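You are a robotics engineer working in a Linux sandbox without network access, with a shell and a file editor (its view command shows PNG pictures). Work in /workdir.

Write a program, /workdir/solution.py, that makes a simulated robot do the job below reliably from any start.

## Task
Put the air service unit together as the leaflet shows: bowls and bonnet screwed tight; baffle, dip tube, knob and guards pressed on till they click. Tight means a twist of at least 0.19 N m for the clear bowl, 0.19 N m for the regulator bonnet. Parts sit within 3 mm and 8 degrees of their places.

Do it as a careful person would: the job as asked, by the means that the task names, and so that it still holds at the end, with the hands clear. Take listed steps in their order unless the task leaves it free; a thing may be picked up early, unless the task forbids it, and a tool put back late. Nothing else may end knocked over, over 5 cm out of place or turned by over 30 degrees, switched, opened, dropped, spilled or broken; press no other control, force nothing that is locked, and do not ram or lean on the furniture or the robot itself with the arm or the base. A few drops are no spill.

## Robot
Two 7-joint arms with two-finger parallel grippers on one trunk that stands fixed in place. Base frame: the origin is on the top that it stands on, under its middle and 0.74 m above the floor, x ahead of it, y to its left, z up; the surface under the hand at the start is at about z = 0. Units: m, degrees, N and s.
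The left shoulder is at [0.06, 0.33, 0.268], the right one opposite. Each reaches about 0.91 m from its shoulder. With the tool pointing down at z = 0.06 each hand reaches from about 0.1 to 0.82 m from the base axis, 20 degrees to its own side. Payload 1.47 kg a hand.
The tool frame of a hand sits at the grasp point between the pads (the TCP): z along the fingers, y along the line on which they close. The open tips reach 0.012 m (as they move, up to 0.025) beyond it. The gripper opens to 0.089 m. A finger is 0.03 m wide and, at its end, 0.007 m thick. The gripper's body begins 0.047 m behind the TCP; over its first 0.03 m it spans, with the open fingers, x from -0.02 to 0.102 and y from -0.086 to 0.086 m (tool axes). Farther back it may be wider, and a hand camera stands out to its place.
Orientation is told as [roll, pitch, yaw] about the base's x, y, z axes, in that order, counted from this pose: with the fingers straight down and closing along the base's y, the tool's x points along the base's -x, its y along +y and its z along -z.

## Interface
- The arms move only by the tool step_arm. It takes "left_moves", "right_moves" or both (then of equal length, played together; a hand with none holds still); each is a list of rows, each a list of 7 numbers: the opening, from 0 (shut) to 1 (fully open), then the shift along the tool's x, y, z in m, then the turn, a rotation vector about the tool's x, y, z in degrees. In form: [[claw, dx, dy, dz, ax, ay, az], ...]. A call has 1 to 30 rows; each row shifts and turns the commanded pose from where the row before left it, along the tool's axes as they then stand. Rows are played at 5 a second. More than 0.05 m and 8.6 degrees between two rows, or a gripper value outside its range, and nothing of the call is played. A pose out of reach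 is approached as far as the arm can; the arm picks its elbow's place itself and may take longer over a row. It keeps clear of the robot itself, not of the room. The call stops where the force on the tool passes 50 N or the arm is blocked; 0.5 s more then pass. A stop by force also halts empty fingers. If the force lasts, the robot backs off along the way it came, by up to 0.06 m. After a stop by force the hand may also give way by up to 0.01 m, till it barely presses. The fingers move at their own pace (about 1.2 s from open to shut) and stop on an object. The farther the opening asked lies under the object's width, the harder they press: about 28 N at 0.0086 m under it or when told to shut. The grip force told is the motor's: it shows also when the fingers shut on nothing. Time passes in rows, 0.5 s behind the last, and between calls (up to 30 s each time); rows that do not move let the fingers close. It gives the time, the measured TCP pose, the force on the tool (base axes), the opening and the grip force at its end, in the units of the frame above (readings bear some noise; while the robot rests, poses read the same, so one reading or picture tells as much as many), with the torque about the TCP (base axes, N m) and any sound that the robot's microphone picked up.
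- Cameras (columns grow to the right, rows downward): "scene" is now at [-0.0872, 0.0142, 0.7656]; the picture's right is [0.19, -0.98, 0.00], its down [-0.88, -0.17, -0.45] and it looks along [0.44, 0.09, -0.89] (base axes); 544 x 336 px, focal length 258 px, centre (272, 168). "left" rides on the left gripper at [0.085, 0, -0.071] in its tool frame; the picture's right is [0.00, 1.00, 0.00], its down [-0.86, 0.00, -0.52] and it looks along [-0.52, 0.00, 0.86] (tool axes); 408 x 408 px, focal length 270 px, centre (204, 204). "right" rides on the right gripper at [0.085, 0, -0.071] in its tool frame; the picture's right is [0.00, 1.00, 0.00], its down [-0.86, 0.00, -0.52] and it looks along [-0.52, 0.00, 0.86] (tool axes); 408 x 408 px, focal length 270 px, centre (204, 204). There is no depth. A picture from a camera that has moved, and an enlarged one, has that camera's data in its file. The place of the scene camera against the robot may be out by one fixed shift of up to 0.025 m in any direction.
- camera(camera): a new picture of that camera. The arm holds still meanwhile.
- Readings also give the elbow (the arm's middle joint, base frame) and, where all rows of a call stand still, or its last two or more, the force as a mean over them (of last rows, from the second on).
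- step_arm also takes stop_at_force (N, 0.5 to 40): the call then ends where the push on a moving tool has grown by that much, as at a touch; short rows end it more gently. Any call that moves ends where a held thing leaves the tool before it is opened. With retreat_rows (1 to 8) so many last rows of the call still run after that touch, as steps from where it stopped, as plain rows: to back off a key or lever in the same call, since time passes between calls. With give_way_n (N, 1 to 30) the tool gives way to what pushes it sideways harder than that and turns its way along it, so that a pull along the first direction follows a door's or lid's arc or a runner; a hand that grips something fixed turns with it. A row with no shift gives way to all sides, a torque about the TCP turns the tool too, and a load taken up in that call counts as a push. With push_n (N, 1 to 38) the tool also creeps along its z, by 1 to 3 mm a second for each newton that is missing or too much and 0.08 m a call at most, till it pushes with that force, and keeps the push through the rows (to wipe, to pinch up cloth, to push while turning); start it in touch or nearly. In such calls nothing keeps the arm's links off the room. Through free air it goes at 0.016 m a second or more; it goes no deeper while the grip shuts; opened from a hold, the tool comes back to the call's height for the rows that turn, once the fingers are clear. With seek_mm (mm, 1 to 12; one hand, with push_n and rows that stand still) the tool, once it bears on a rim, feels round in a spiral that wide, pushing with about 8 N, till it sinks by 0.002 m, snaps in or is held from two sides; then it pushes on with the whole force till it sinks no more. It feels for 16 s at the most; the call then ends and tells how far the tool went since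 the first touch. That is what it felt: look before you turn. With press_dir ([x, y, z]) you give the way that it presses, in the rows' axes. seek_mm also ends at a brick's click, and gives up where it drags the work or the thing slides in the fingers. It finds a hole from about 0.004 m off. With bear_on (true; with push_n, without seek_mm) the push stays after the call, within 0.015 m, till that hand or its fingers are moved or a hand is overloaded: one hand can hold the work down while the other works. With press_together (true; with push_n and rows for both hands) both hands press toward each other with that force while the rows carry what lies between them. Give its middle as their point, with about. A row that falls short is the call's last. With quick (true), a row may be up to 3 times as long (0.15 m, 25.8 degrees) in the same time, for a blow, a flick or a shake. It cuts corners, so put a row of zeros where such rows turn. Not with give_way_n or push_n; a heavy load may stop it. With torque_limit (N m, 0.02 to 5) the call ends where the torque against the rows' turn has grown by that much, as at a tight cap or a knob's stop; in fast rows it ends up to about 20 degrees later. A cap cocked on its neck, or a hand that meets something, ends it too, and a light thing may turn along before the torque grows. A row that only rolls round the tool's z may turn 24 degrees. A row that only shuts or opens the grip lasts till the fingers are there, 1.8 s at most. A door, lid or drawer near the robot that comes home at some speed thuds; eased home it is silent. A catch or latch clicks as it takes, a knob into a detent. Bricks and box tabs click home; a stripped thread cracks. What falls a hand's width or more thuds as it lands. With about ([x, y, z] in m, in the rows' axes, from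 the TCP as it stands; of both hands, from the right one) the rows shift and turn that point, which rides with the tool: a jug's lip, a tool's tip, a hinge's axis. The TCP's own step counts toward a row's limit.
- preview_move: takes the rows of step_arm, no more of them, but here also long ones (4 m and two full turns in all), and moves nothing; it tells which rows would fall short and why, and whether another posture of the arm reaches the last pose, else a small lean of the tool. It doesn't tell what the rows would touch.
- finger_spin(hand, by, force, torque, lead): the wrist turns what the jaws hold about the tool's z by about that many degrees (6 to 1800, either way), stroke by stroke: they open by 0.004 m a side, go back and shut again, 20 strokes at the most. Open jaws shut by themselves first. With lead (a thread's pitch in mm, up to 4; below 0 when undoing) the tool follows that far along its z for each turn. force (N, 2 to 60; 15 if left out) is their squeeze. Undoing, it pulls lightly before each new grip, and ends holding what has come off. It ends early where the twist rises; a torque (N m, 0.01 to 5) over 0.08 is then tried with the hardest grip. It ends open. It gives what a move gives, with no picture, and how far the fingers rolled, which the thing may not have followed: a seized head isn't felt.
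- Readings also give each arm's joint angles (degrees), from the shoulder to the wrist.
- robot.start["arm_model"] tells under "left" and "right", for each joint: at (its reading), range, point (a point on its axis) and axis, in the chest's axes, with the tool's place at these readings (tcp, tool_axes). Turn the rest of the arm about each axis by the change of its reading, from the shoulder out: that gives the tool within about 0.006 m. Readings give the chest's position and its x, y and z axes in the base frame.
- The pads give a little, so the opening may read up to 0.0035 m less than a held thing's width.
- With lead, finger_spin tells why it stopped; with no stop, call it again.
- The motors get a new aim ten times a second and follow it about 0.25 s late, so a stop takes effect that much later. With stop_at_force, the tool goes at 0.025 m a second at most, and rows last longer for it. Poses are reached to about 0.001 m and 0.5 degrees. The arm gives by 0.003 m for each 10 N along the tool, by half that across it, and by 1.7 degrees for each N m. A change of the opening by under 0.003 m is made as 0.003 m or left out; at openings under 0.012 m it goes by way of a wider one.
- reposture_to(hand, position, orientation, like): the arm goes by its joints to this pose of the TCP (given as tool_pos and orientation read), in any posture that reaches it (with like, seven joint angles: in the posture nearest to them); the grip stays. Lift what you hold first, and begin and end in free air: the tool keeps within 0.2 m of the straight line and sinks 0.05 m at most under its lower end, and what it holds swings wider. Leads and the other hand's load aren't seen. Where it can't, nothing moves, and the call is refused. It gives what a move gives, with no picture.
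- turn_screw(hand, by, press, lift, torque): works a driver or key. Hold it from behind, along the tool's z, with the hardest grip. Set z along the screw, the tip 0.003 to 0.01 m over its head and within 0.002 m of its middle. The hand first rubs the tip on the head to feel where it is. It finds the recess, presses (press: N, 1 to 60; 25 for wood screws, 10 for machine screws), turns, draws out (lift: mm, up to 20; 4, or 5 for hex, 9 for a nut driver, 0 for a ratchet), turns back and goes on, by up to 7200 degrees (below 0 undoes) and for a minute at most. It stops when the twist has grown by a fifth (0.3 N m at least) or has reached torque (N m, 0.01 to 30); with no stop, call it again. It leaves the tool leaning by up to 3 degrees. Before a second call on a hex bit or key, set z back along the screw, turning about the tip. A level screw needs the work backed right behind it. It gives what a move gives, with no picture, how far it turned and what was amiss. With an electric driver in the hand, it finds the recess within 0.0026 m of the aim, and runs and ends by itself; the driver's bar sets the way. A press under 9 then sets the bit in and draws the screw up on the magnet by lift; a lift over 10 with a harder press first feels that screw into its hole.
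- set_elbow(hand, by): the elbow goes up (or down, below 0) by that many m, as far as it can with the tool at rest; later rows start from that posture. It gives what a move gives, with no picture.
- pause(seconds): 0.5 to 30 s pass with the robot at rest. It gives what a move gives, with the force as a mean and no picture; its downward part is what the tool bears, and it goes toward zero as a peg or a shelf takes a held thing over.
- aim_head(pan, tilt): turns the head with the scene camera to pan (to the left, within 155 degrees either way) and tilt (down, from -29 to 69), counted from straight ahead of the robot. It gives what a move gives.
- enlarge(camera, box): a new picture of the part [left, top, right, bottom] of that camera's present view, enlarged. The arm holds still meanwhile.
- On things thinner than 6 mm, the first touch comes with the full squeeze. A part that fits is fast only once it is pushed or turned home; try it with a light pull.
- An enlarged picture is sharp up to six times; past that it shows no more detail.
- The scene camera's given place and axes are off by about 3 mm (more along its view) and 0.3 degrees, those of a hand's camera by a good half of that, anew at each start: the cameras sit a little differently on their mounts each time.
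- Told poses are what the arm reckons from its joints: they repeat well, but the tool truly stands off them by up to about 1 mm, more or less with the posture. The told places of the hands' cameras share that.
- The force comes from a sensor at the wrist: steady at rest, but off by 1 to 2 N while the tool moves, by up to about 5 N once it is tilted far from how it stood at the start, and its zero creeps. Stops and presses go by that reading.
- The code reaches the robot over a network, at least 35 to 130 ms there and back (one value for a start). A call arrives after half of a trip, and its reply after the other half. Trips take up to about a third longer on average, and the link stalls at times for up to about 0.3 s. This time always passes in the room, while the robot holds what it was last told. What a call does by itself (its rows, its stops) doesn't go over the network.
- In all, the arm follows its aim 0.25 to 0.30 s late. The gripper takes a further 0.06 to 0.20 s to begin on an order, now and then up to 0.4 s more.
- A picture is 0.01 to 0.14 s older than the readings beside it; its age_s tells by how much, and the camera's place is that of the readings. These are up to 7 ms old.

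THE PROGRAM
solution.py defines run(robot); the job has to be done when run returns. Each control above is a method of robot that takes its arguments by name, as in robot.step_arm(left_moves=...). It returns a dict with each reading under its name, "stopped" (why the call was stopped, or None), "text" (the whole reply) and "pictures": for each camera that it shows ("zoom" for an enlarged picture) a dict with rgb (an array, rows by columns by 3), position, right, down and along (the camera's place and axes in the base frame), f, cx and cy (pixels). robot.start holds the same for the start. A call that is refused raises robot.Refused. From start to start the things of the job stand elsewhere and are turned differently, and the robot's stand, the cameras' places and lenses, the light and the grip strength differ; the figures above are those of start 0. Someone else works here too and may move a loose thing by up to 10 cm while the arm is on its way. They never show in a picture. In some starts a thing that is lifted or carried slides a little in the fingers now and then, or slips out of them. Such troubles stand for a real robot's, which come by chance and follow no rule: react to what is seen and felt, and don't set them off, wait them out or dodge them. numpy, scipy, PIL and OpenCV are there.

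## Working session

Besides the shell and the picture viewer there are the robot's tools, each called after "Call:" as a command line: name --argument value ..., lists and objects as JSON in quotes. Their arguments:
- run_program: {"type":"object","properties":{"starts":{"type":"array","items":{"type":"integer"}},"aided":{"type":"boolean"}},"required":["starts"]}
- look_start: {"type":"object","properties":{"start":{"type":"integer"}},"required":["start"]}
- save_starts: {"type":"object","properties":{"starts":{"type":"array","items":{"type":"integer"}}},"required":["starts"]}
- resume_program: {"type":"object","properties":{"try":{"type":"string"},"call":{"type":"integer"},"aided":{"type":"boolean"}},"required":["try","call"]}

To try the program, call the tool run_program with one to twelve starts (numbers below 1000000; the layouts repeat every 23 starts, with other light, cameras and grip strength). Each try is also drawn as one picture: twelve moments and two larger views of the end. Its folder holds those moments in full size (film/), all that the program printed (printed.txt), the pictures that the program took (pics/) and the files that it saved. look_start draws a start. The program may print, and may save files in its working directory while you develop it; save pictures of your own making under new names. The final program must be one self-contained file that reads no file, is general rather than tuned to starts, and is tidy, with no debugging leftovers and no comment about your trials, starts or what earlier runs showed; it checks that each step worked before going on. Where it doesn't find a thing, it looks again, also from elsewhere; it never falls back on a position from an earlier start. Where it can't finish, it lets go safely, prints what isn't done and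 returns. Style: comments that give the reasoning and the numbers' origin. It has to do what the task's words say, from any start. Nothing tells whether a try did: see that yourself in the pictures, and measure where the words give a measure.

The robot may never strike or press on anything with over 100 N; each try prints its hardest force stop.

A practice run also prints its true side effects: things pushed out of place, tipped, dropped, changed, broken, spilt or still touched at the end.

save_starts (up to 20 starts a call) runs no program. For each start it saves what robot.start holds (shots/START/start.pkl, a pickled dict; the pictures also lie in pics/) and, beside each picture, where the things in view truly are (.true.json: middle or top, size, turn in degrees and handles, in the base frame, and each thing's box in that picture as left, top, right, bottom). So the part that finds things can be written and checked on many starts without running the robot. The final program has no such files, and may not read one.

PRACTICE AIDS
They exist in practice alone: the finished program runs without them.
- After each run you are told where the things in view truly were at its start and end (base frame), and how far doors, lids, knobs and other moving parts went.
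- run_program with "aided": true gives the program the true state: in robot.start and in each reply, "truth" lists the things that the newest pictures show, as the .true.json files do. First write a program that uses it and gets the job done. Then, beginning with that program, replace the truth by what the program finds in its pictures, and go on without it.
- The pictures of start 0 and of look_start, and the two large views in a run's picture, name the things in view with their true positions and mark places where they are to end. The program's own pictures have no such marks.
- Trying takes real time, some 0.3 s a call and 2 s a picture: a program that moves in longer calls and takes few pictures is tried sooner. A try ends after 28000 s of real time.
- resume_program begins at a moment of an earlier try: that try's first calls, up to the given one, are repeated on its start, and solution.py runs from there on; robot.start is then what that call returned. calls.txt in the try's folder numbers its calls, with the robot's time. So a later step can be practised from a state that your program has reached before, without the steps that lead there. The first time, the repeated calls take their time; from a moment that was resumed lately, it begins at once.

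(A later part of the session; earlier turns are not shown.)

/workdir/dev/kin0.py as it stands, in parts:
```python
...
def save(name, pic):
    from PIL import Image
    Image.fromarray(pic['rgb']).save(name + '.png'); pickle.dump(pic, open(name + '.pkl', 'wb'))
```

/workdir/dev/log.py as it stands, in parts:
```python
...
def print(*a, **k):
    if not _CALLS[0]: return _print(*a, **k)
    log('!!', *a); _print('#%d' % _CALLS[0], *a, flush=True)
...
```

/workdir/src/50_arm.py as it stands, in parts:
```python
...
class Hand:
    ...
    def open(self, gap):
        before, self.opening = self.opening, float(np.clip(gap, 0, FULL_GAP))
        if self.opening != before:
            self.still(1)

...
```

```bash
cd /workdir && ls runs/040_start69/film; ls runs/040_start69/pics | grep -v json | awk -F_ '$1>=460 && $1<=480'; python3 - <<'E'
from PIL import Image
import glob
fs=sorted(glob.glob('/workdir/runs/040_start69/film/*.png'))
ims=[Image.open(f) for f in (fs[0],fs[4],fs[5])]+[Image.open('/workdir/runs/040_start69/pics/000_right.png')]
print([i.size for i in ims])
W=Image.new('RGB',(1400,900))
for k,i in enumerate(ims):
    s=min(700/i.width,450/i.height); W.paste(i.resize((int(i.width*s),int(i.height*s))),(k%2*700,k//2*450))
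W.save('/workdir/tmp/m.png')
E
```

```text
00_0s.png
01_47s.png
02_92s.png
03_135s.png
04_223s.png
05_347s.png
06_532s.png
07_696s.png
08_913s.png
09_1068s.png
10_1394s.png
11_1647s.png
463_zoom.png
468_right.png
469_zoom.png
470_zoom.png
473_zoom.png
476_zoom.png
478_zoom.png
[(640, 400), (640, 400), (640, 400), (408, 408)]
```

View /workdir/tmp/m.png

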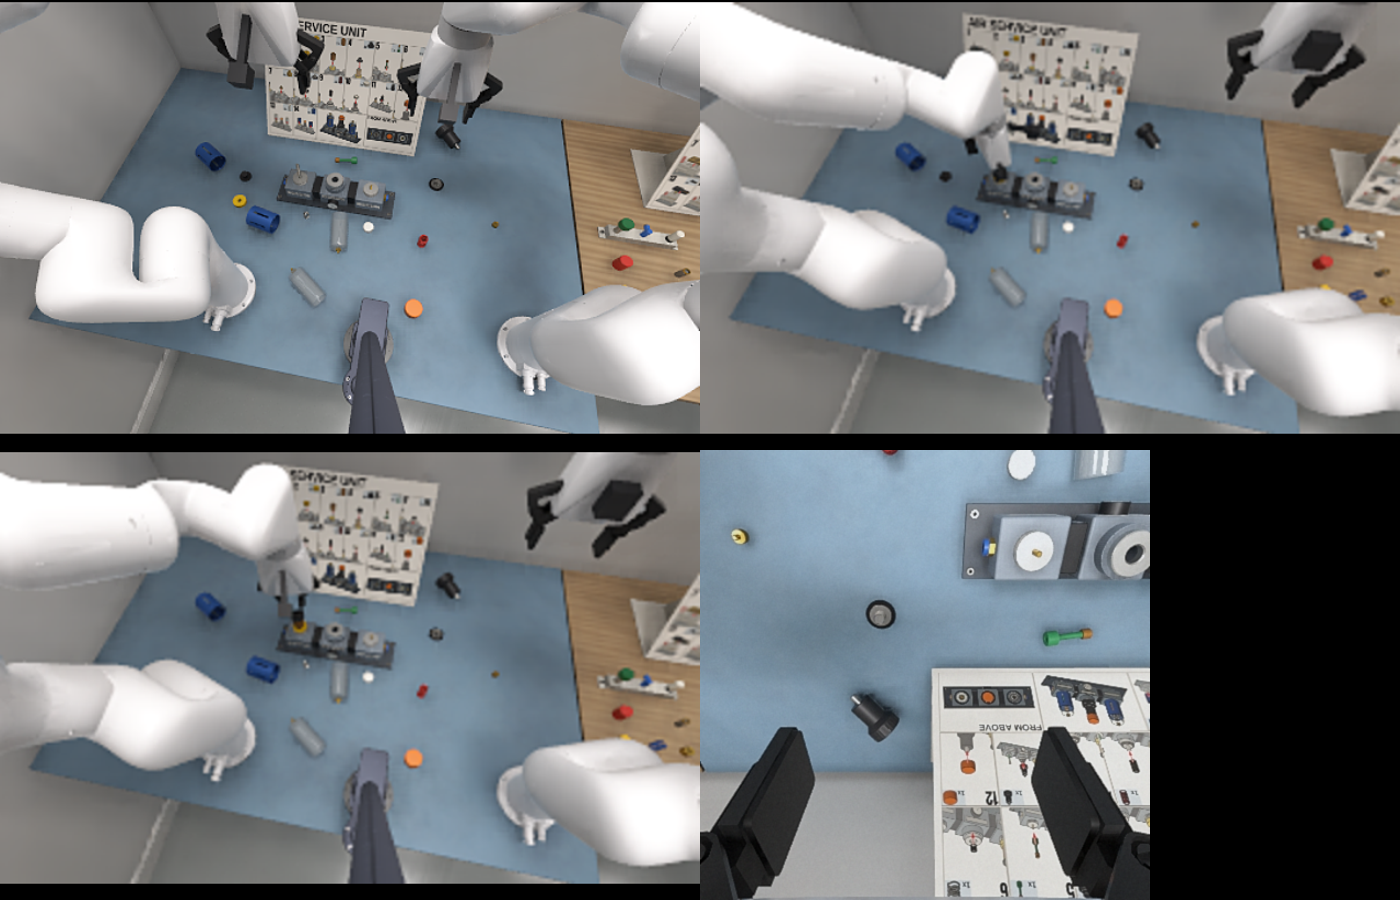

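```bash
cd /workdir; ls; wc -l src/*
```

```text
__pycache__
build.sh
dev
pics
runs
shots
solution.py
src
start0
tmp
   146 src/10_geometry.py
   165 src/20_parts.py
   196 src/30_edges.py
    89 src/40_room.py
   461 src/50_arm.py
   302 src/55_seeing.py
    91 src/60_setup.py
    74 src/65_bench.py
   329 src/70_plan.py
   204 src/80_handling.py
   207 src/90_job.py
  2264 total
```

```bash
cd /workdir; cat src/10_geometry.py src/20_parts.py src/40_room.py
```

```text
import math
from contextlib import contextmanager, suppress
from dataclasses import dataclass
from functools import cache, cached_property
from itertools import product

import cv2
import numpy as np
from scipy.ndimage import binary_fill_holes
from scipy.optimize import least_squares
from scipy.sparse.csgraph import dijkstra
from scipy.spatial import ConvexHull
from scipy.spatial.transform import Rotation

MM = 0.001
X, Y, Z = np.eye(3)
TOOL_DOWN = np.diag([-1.0, 1.0, -1.0])   # the pose that the robot calls [0, 0, 0]


class Trouble(Exception):
    """A step went wrong in a way that a new attempt may mend."""


class Stuck(Exception):
    """The job can't go on."""


class Surprise(Trouble):
    """A look shows that the plan was made for things that stand otherwise now."""

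    def __str__(self):
        return "things are not where they seemed to be"


class NoWay(Trouble):
    """An arm can't get to a posture; it stands in free air, and another posture may do."""


# ---------------------------------------------------------------- geometry

def norm(v):
    return float(np.linalg.norm(v))


def unit(v):
    return np.asarray(v, float) / norm(v)


def flat(v):
    """The level part of a vector or point."""
    return np.array([v[0], v[1], 0.0])


def heading(degrees):
    return np.array([math.cos(math.radians(degrees)), math.sin(math.radians(degrees)), 0.0])


def turn(axis, degrees):
    return Rotation.from_rotvec(unit(axis) * degrees, degrees=True).as_matrix()


def angle(a, b):
    return math.degrees(math.atan2(norm(np.cross(a, b)), float(np.dot(a, b))))


def swing(a, b):
    """The shortest rotation that takes direction a to direction b."""
    axis = np.cross(a, b)
    return np.eye(3) if norm(axis) < 1e-9 else turn(axis, angle(a, b))


def frame(z, x):
    """Axes with the given z, and x as near to the given one as it can be."""
    z = unit(z)
    if norm(np.cross(z, x)) < 1e-9:
        x = np.roll(z, 1) * [1, -1, 1]
    x = unit(x - np.dot(x, z) * z)
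    return np.stack([x, np.cross(z, x), z], 1)


def circle(axis, count):
    """Unit vectors all round an axis."""
    a = np.linspace(0, 2 * np.pi, count, endpoint=False)
    return np.stack([np.cos(a), np.sin(a), 0 * a], 1) @ frame(axis, X).T


def spaced(a, b, count):
    return np.linspace(np.asarray(a, float), np.asarray(b, float), count)


class Box:
    def __init__(self, low, high, origin=np.zeros(3), axes=np.eye(3)):
        low, high = np.array(low, float), np.array(high, float)
        self.centre, self.axes, self.half = origin + axes @ (low + high) / 2, axes, (high - low) / 2
        self.reach = norm(self.half)

    def distance(self, points):
        d = np.abs((points - self.centre) @ self.axes) - self.half
        return np.linalg.norm(np.maximum(d, 0), axis=-1) + np.minimum(d.max(-1), 0)

    def points(self):
        return self.centre + (np.mgrid[-1:1:5j, -1:1:5j, -1:1:5j].reshape(3, -1).T * self.half) @ self.axes.T


class Rod:
    """A solid cylinder between two points."""

    def __init__(self, a, b, radius):
        a, b = np.array(a, float), np.array(b, float)
        self.centre, self.axis, self.radius, self.half = (a + b) / 2, unit(b - a), radius, norm(b - a) / 2
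        self.reach = math.hypot(radius, self.half)

    def distance(self, points):
        d = points - self.centre
        along = d @ self.axis
        out = np.sqrt(np.maximum((d * d).sum(-1) - along * along, 0)) - self.radius
        over = np.abs(along) - self.half
        return np.hypot(np.maximum(out, 0), np.maximum(over, 0)) + np.minimum(np.maximum(out, over), 0)

    def points(self):
        along = np.linspace(-self.half, self.half, 6)[:, None, None] * self.axis
        return (self.centre + along + self.radius * circle(self.axis, 16)).reshape(-1, 3)


class Tube(Rod):
    def __init__(self, a, b, radius, bore):
        super().__init__(a, b, radius)
        self.bore = bore

    def distance(self, points):
        return np.maximum(super().distance(points), self.bore - np.linalg.norm(np.cross(points - self.centre, self.axis), axis=-1))


def distance_to(solids, points, within=0.08):
    """Distance of each point from the nearest solid, exact up to `within`."""
    cloud = points.reshape(-1, 3)
    low, high = cloud.min(0), cloud.max(0)
    best = np.full(len(cloud), within)
    for solid in solids:
        reach = solid.reach + within
        if norm(solid.centre - np.clip(solid.centre, low, high)) < reach:
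            near = ((cloud - solid.centre) ** 2).sum(1) < reach ** 2
            best[near] = np.minimum(best[near], solid.distance(cloud[near]))
    return best.reshape(points.shape[:-1])


# ---------------------------------------------------------------- the parts

class Shape:
    """A turned part, given by its outer profile: (radius, height) in mm from the foot up."""

    def __init__(self, *profile):
        points = np.array([(0, profile[0][1]), *profile, (0, profile[-1][1])], float) * MM
        self.r, self.h = points.T
        self.height, self.radius = self.h[-1], self.r.max()
        self.diagonal = math.hypot(2 * self.radius, self.height)
        levels = np.linspace(0, self.height, 200)
        self.bulk = float(np.average(levels, weights=self.radius_at(levels) ** 2))   # height of its middle

    def radius_at(self, h):
        return np.interp(h, self.h + np.arange(len(self.h)) * 1e-9, self.r, left=0, right=0)

    def widest(self, low, high):
        return float(self.radius_at(np.linspace(low, high, 40)).max())

    def solids(self, base, axis):
        steps = [i for i in range(len(self.h) - 1) if self.h[i + 1] - self.h[i] > 1.4 * MM]
        tops = [self.h[i] for i in steps[1:]] + [self.height]
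        feet = [self.h[0]] + tops[:-1]
        return [Rod(base + foot * axis, base + top * axis, max(self.r[i], self.r[i + 1]))
                for i, foot, top in zip(steps, feet, tops)]

    def surface(self, base, axis, around=16):
        """Points on the profile's corners, all the way round."""
        return base + self.h[1:-1, None, None] * axis + self.r[1:-1, None, None] * circle(axis, around)

    def lift(self, axis):
        """How high the foot's middle is when the part rests on the table with this axis."""
        return float((self.r * norm(flat(axis)) - self.h * axis[2]).max())

    def rests(self):
        """The tilts at which it can rest: the sides of its section's hull that have the middle
        of its bulk well over them."""
        section = np.stack([np.concatenate([self.r, -self.r]), np.tile(self.h, 2)], 1)
        hull, tilts = ConvexHull(section), set()
        for (a, b), (across, along, offset) in zip(section[hull.simplices], hull.equations):
            over = np.dot([0, self.bulk] - a, unit(b - a))
            if min(over, norm(b - a) - over) > 0.1 * abs(self.bulk * along + offset):
                tilts.add(round(math.degrees(math.atan2(abs(across), -along))))
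        return sorted(tilts)

    def tipping(self, rest):
        """How many degrees it can be tilted on from this rest before it tips over."""
        axes = [turn(Y, tilt) @ Z for tilt in range(rest + 1, 183)]
        return int(np.argmax(np.diff([self.lift(axis) + self.bulk * axis[2] for axis in axes]) < 0)) + 1

    def outline(self, base, axis, eye, pitch):
        """Points about `pitch` apart on the silhouette seen from `eye`, and their tangents."""
        axes = frame(axis, eye - base)
        ex, _, ez = (eye - base) @ axes
        r, h = self.r, self.h
        length = np.hypot(np.diff(r), np.diff(h))
        tr, th = np.diff(r) / length, np.diff(h) / length
        found = []
        for i in range(len(length)):
            # A cone's flank shows as the two lines along which the view grazes it.
            cos = (r[i] + tr[i] * (ez - h[i]) / th[i]) / max(ex, 1e-9) if th[i] > 0 else 2
            if abs(cos) < 1:
                s = np.arange(pitch / 2, length[i], pitch)
                for sin in (math.sqrt(1 - cos * cos), -math.sqrt(1 - cos * cos)):
                    tangent = np.array([tr[i] * cos, tr[i] * sin, th[i]])
                    points = [r[i] * cos, r[i] * sin, h[i]] + s[:, None] * tangent
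                    found.append(np.hstack([points, np.tile(tangent, (len(s), 1))]))
            # An outer corner shows where one of its faces is turned to the eye and one away.
            if i > 0 and tr[i - 1] * th[i] - th[i - 1] * tr[i] > 0:
                a = np.linspace(0, 2 * np.pi, max(12, int(2 * np.pi * r[i] / pitch)), endpoint=False)
                facing = [th[k] * (ex * np.cos(a) - r[i]) - tr[k] * (ez - h[i]) > 0 for k in (i - 1, i)]
                a = a[facing[0] != facing[1]]
                found.append(np.stack([r[i] * np.cos(a), r[i] * np.sin(a), h[i] + 0 * a,
                                       -np.sin(a), np.cos(a), 0 * a], 1))
        found = np.vstack(found)
        rays = [ex, 0, ez] - found[:, :3]
        rays /= np.linalg.norm(rays, axis=1, keepdims=True)
        steps = np.linspace(0, 1, 48)[1:] ** 1.5 * self.diagonal
        way = found[:, None, :3] + steps[:, None] * rays[:, None]
        hidden = (np.hypot(way[..., 0], way[..., 1]) < self.radius_at(way[..., 2]) - 0.1 * MM).any(1)
        return base + found[~hidden, :3] @ axes.T, found[~hidden, 3:] @ axes.T


class Kind:
    """A kind of part. The fingertips are `hold` above its foot when it is held for fitting. Up to
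    the height `clear` it hardly shows against the mat, and from the height `brass` on it is of
    brass (all in mm). Its `make` may be "cap" (with a plain top and a hollow foot), "rubber" or
    "coil" (a spring so short that its outline doesn't tell how it lies). The other keywords bound
    the shares of the colours that it shows in a picture."""

    def __init__(self, name, profile, hold, reversible=False, clear=0, brass=0, make=None, **colours):
        self.name, self.shape, self.reversible, self.make = name, Shape(*profile), reversible, make
        self.hold, self.clear, self.brass = hold * MM, clear * MM, brass * MM
        self.colours = dict(red=(0, 0.02), warm=(0, 0.02), green=(0, 0.02), blue=(0, 0.02)) | colours
        self.rests = [tilt for tilt in self.shape.rests() if tilt <= 90 or not reversible]

    def settled(self, base, axis):
        """The pose that it drops into when it is let go at one of its rests or a little past it."""
        tilt = math.radians(max(rest for rest in self.rests if rest < angle(axis, Z) + 4))
        axis = unit(flat(axis) + 1e-9 * X) * math.sin(tilt) + Z * math.cos(tilt)
        return flat(base) + self.shape.lift(axis) * Z, axis

    def squeeze(self, width):
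        """The opening that grips it firmly across this width, and the least reading that then shows
        it to be there. The full grip comes 9 mm under the width and the pads give by up to 3.5 mm;
        rubber gives by up to a third of its width."""
        if self.make == "rubber":
            opening = min(width - 0.009, 0.6 * width)
            return opening, opening + 0.002
        return width - 0.009, width - 0.005

    def likeness(self, shares):
        amiss = sum(max(low - shares[colour], shares[colour] - high, 0) for colour, (low, high) in self.colours.items())
        return math.exp(-amiss / 0.1)


# Outlines and colours as measured in enlarged pictures of the parts. Brass may glare nearly white.
MUCH, SOME, LITTLE = (0.35, 1), (0, 0.35), (0, 0.12)
RING = Kind("swirl ring", [(16.3, 0), (17, 0.7), (17, 9.3), (16.3, 10)], 2, True, warm=(0.2, 1))
ELEMENT = Kind("filter element", [(12.4, 0), (13, 0.6), (13, 33.4), (12.4, 34)], 12, True, warm=MUCH, red=LITTLE)
BAFFLE = Kind("baffle", [(16, 0), (16, 3), (9, 3), (9, 16), (8, 17)], 5, dark=(0.2, 1))
DIP_TUBE = Kind("dip tube", [(9.5, 0), (10, 0.5), (10, 13.5), (9.5, 14), (4, 14), (4, 48), (6.4, 48), (7, 48.6),
                             (7, 58.8), (5.8, 60)], 44, brass=47.9, green=(0.2, 1), warm=(0, 0.5))
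POPPET_SPRING = Kind("poppet spring", [(6.8, 0), (7.3, 0.7), (7.3, 14.3), (6.8, 15)], 7, True, make="coil")
POPPET = Kind("poppet", [(6.8, 0), (7.3, 0.5), (7.3, 9.5), (6.8, 10), (3, 10), (3, 17), (2, 18)], 11, warm=(0.08, 1))
DIAPHRAGM = Kind("diaphragm", [(19.5, 0), (20, 0.5), (20, 2), (19.5, 2.5), (14, 2.5), (14, 4.6), (13.6, 5), (7, 5),
                               (7, 17.3), (5.3, 19)], 7, make="rubber", dark=(0.25, 1))
MAIN_SPRING = Kind("main spring", [(9.5, 0), (10.4, 1.2), (10.4, 34.8), (9.5, 36)], 14, True, red=MUCH, warm=SOME)
BUTTON = Kind("spring button", [(12.5, 0), (13, 0.5), (13, 10), (12, 11)], 2, make="cap", dark=LITTLE)
BONNET = Kind("bonnet", [(24.3, 0), (25, 0.7), (25, 18), (17.5, 26), (17.5, 63.3), (16.8, 64), (6, 64), (6, 74.5),
                         (4.5, 76)], 34, dark=MUCH)
KNOB = Kind("knob", [(19, 0), (19, 20.5), (17.5, 22)], 4, make="cap", warm=MUCH, red=SOME)
BOWL = Kind("bowl", [(22, 0), (22, 82), (20.5, 86), (15, 89), (6, 89.5), (6, 93.5), (3, 93.5), (3, 99)], 52,
            clear=80, brass=89.4, warm=(0, 0.2), green=(0, 0.05), dark=LITTLE)
GUARD = Kind("guard", [(25.2, 0), (25.6, 0.4), (25.6, 63.6), (25.2, 64)], 40, True, blue=(0.25, 1))


class Part:
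    """One part: where its foot is and which way it points, if that is known. While a hand holds
    it, `grip` tells the same in the tool's axes."""

    def __init__(self, kind):
        self.kind, self.shape = kind, kind.shape
        self.base = self.axis = self.hand = self.grip = self.marks = self.last_seen = None
        self.fitted = self.given_up = self.slid = False
        self.turned = 0   # degrees that it has been screwed on by

    def lose(self):
        """Forget where it is, but for a hint where to look first."""
        self.last_seen, self.base, self.turned = self.base, None, 0
        self.fitted = self.given_up = self.slid = False
        if self.hand:
            self.last_seen = self.hand.pose[0]
            self.hand.part = self.hand = None

    def solids(self):
        return self.shape.solids(self.base, self.axis)

    def middle(self):
        return self.base + self.axis * self.shape.height / 2

    def silhouette(self, view, above=0.0):
        return view.silhouette(self.shape, self.base, self.axis, above)


# ---------------------------------------------------------------- the bench

# The unit's stations lie on a row 88.5 mm apart; each is a turned boss on a block 56 mm high.
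STATION_Y = dict(filter=0.0885, regulator=0.0, oiler=-0.0885)
STATION_SHAPES = dict(
    filter=Shape((18.3, 56), (18.3, 65.5), (17.8, 66), (4, 66), (4, 118), (2.7, 119.5)),
    regulator=Shape((25, 56), (25, 72), (20.8, 72), (20.8, 81.3), (20.1, 82)),
    oiler=Shape((18.3, 56), (18.3, 65.5), (17.8, 66), (3, 66), (3, 79.3), (1.8, 80.5)))
# The bright faces that mark the stations in a picture: their height and the radii of their rims.
RIMS = dict(filter=(0.066, [0.0177]), oiler=(0.066, [0.0177]), regulator=(0.082, [0.01975, 0.00925]))
BLOCK_TOP = 0.056
PLATE = np.array([0.040, 0.151, 0.006])
LEAFLET_LEAN, LEAFLET_HALF_WIDTH, LEAFLET_LENGTH = 26.0, 0.21, 0.296
TABLE = Box((-2, -2, -1), (2, 2, 0))
# The robot's own mast: its foot, the bracket on it and the pole that leans back.
MAST = [Rod((0, 0, 0), (0, 0, 0.092), 0.048), Box((-0.115, -0.028, 0.088), (0.071, 0.028, 0.115)),
        Rod((-0.01, 0, 0.11), (-0.2, 0, 0.72), 0.024), Box((-0.22, -0.07, 0.69), (-0.04, 0.07, 0.86))]


class Room:
    """The unit, the bench round it and the parts on it. The unit's axes have their origin under
    the regulator, x toward the leaflet and y toward the filter."""

    def __init__(self, origin, axes):
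        self.origin, self.axes, self.parts = origin, axes, []
        self.leaflet = None   # the middle of its lower edge and its turn, in the unit's axes
        self.mat = np.array([[-0.43, -0.6], [0.39, 0.6]])   # walls stand on its far and left edges

    def place(self, points):
        return self.origin + np.asarray(points, float) @ self.axes.T

    def local(self, points):
        return (points - self.origin) @ self.axes

    def station(self, name):
        return self.place([0, STATION_Y[name], 0])

    def box(self, low, high):
        return Box(low, high, self.origin, self.axes)

    def unit_solids(self):
        solids = [self.box(PLATE * [-1, -1, 0], PLATE), self.box((-0.031, -0.122, 0), (0.031, 0.122, 0.056)),
                  self.box((-0.011, -0.140, 0), (0.011, 0.140, 0.042)),       # air ports
                  self.box((-0.047, -0.015, 0.010), (0, 0.015, 0.042))]       # gauge
        for name, shape in STATION_SHAPES.items():
            solids += shape.solids(self.station(name), Z)
        return solids

    def fixed_solids(self):
        """The unit with what has been fitted to it, and the leaflet with its prop."""
        edge, axes = self.place(self.leaflet[0]), self.axes @ self.leaflet[1]
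        half = LEAFLET_HALF_WIDTH + 0.006   # its place is known to a pixel or two of the head's picture
        solids = self.unit_solids() + [Box((-0.006, -half, 0), (0.08, half, LEAFLET_LENGTH), edge, axes @ turn(Y, LEAFLET_LEAN)),
                                       Box((0.05, -half, 0), (0.22, half, 0.1), edge, axes)]
        return solids + [solid for part in self.parts if part.fitted for solid in part.solids()]

    def loose(self, skip=None):
        """The parts that are known to lie on the mat."""
        return [part for part in self.parts if part is not skip and part.base is not None and not (part.hand or part.fitted)]

    def at_hand(self, kind):
        return [part for part in self.loose() if part.kind is kind]

    def solids(self, skip=None):
        """All that an arm must keep off, the table's top aside."""
        (_, right), (back, left) = self.mat
        return self.fixed_solids() + [solid for part in self.loose(skip) for solid in part.solids()] + [
            self.box((back, -2, -1), (2, 2, 2)), self.box((-2, left, -1), (2, 2, 2)),
            # The next bench, with someone else's small parts and leaflet on it.
            self.box((-0.4, -2, 0), (back, right - 0.03, 0.08)), self.box((0.08, -2, 0), (back, right - 0.1, 0.33))]

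    def rim_centre(self, name):
        return self.station(name) + RIMS[name][0] * Z

    def rim_edges(self, name, pitch):
        """Points and tangents of a station's bright rims."""
        spokes = np.vstack([radius * circle(Z, max(16, int(2 * np.pi * radius / pitch))) for radius in RIMS[name][1]])
        return self.rim_centre(name) + spokes, np.cross(Z, spokes) / np.linalg.norm(spokes, axis=1, keepdims=True)


def polygon_edges(corners, pitch):
    """Points and tangents along a chain of corners."""
    points, tangents = [], []
    for a, b in zip(corners[:-1], corners[1:]):
        points.append(spaced(a, b, max(3, int(norm(b - a) / pitch)))[1:-1])
        tangents.append(np.tile(unit(b - a), (len(points[-1]), 1)))
    return np.vstack(points), np.vstack(tangents)
```

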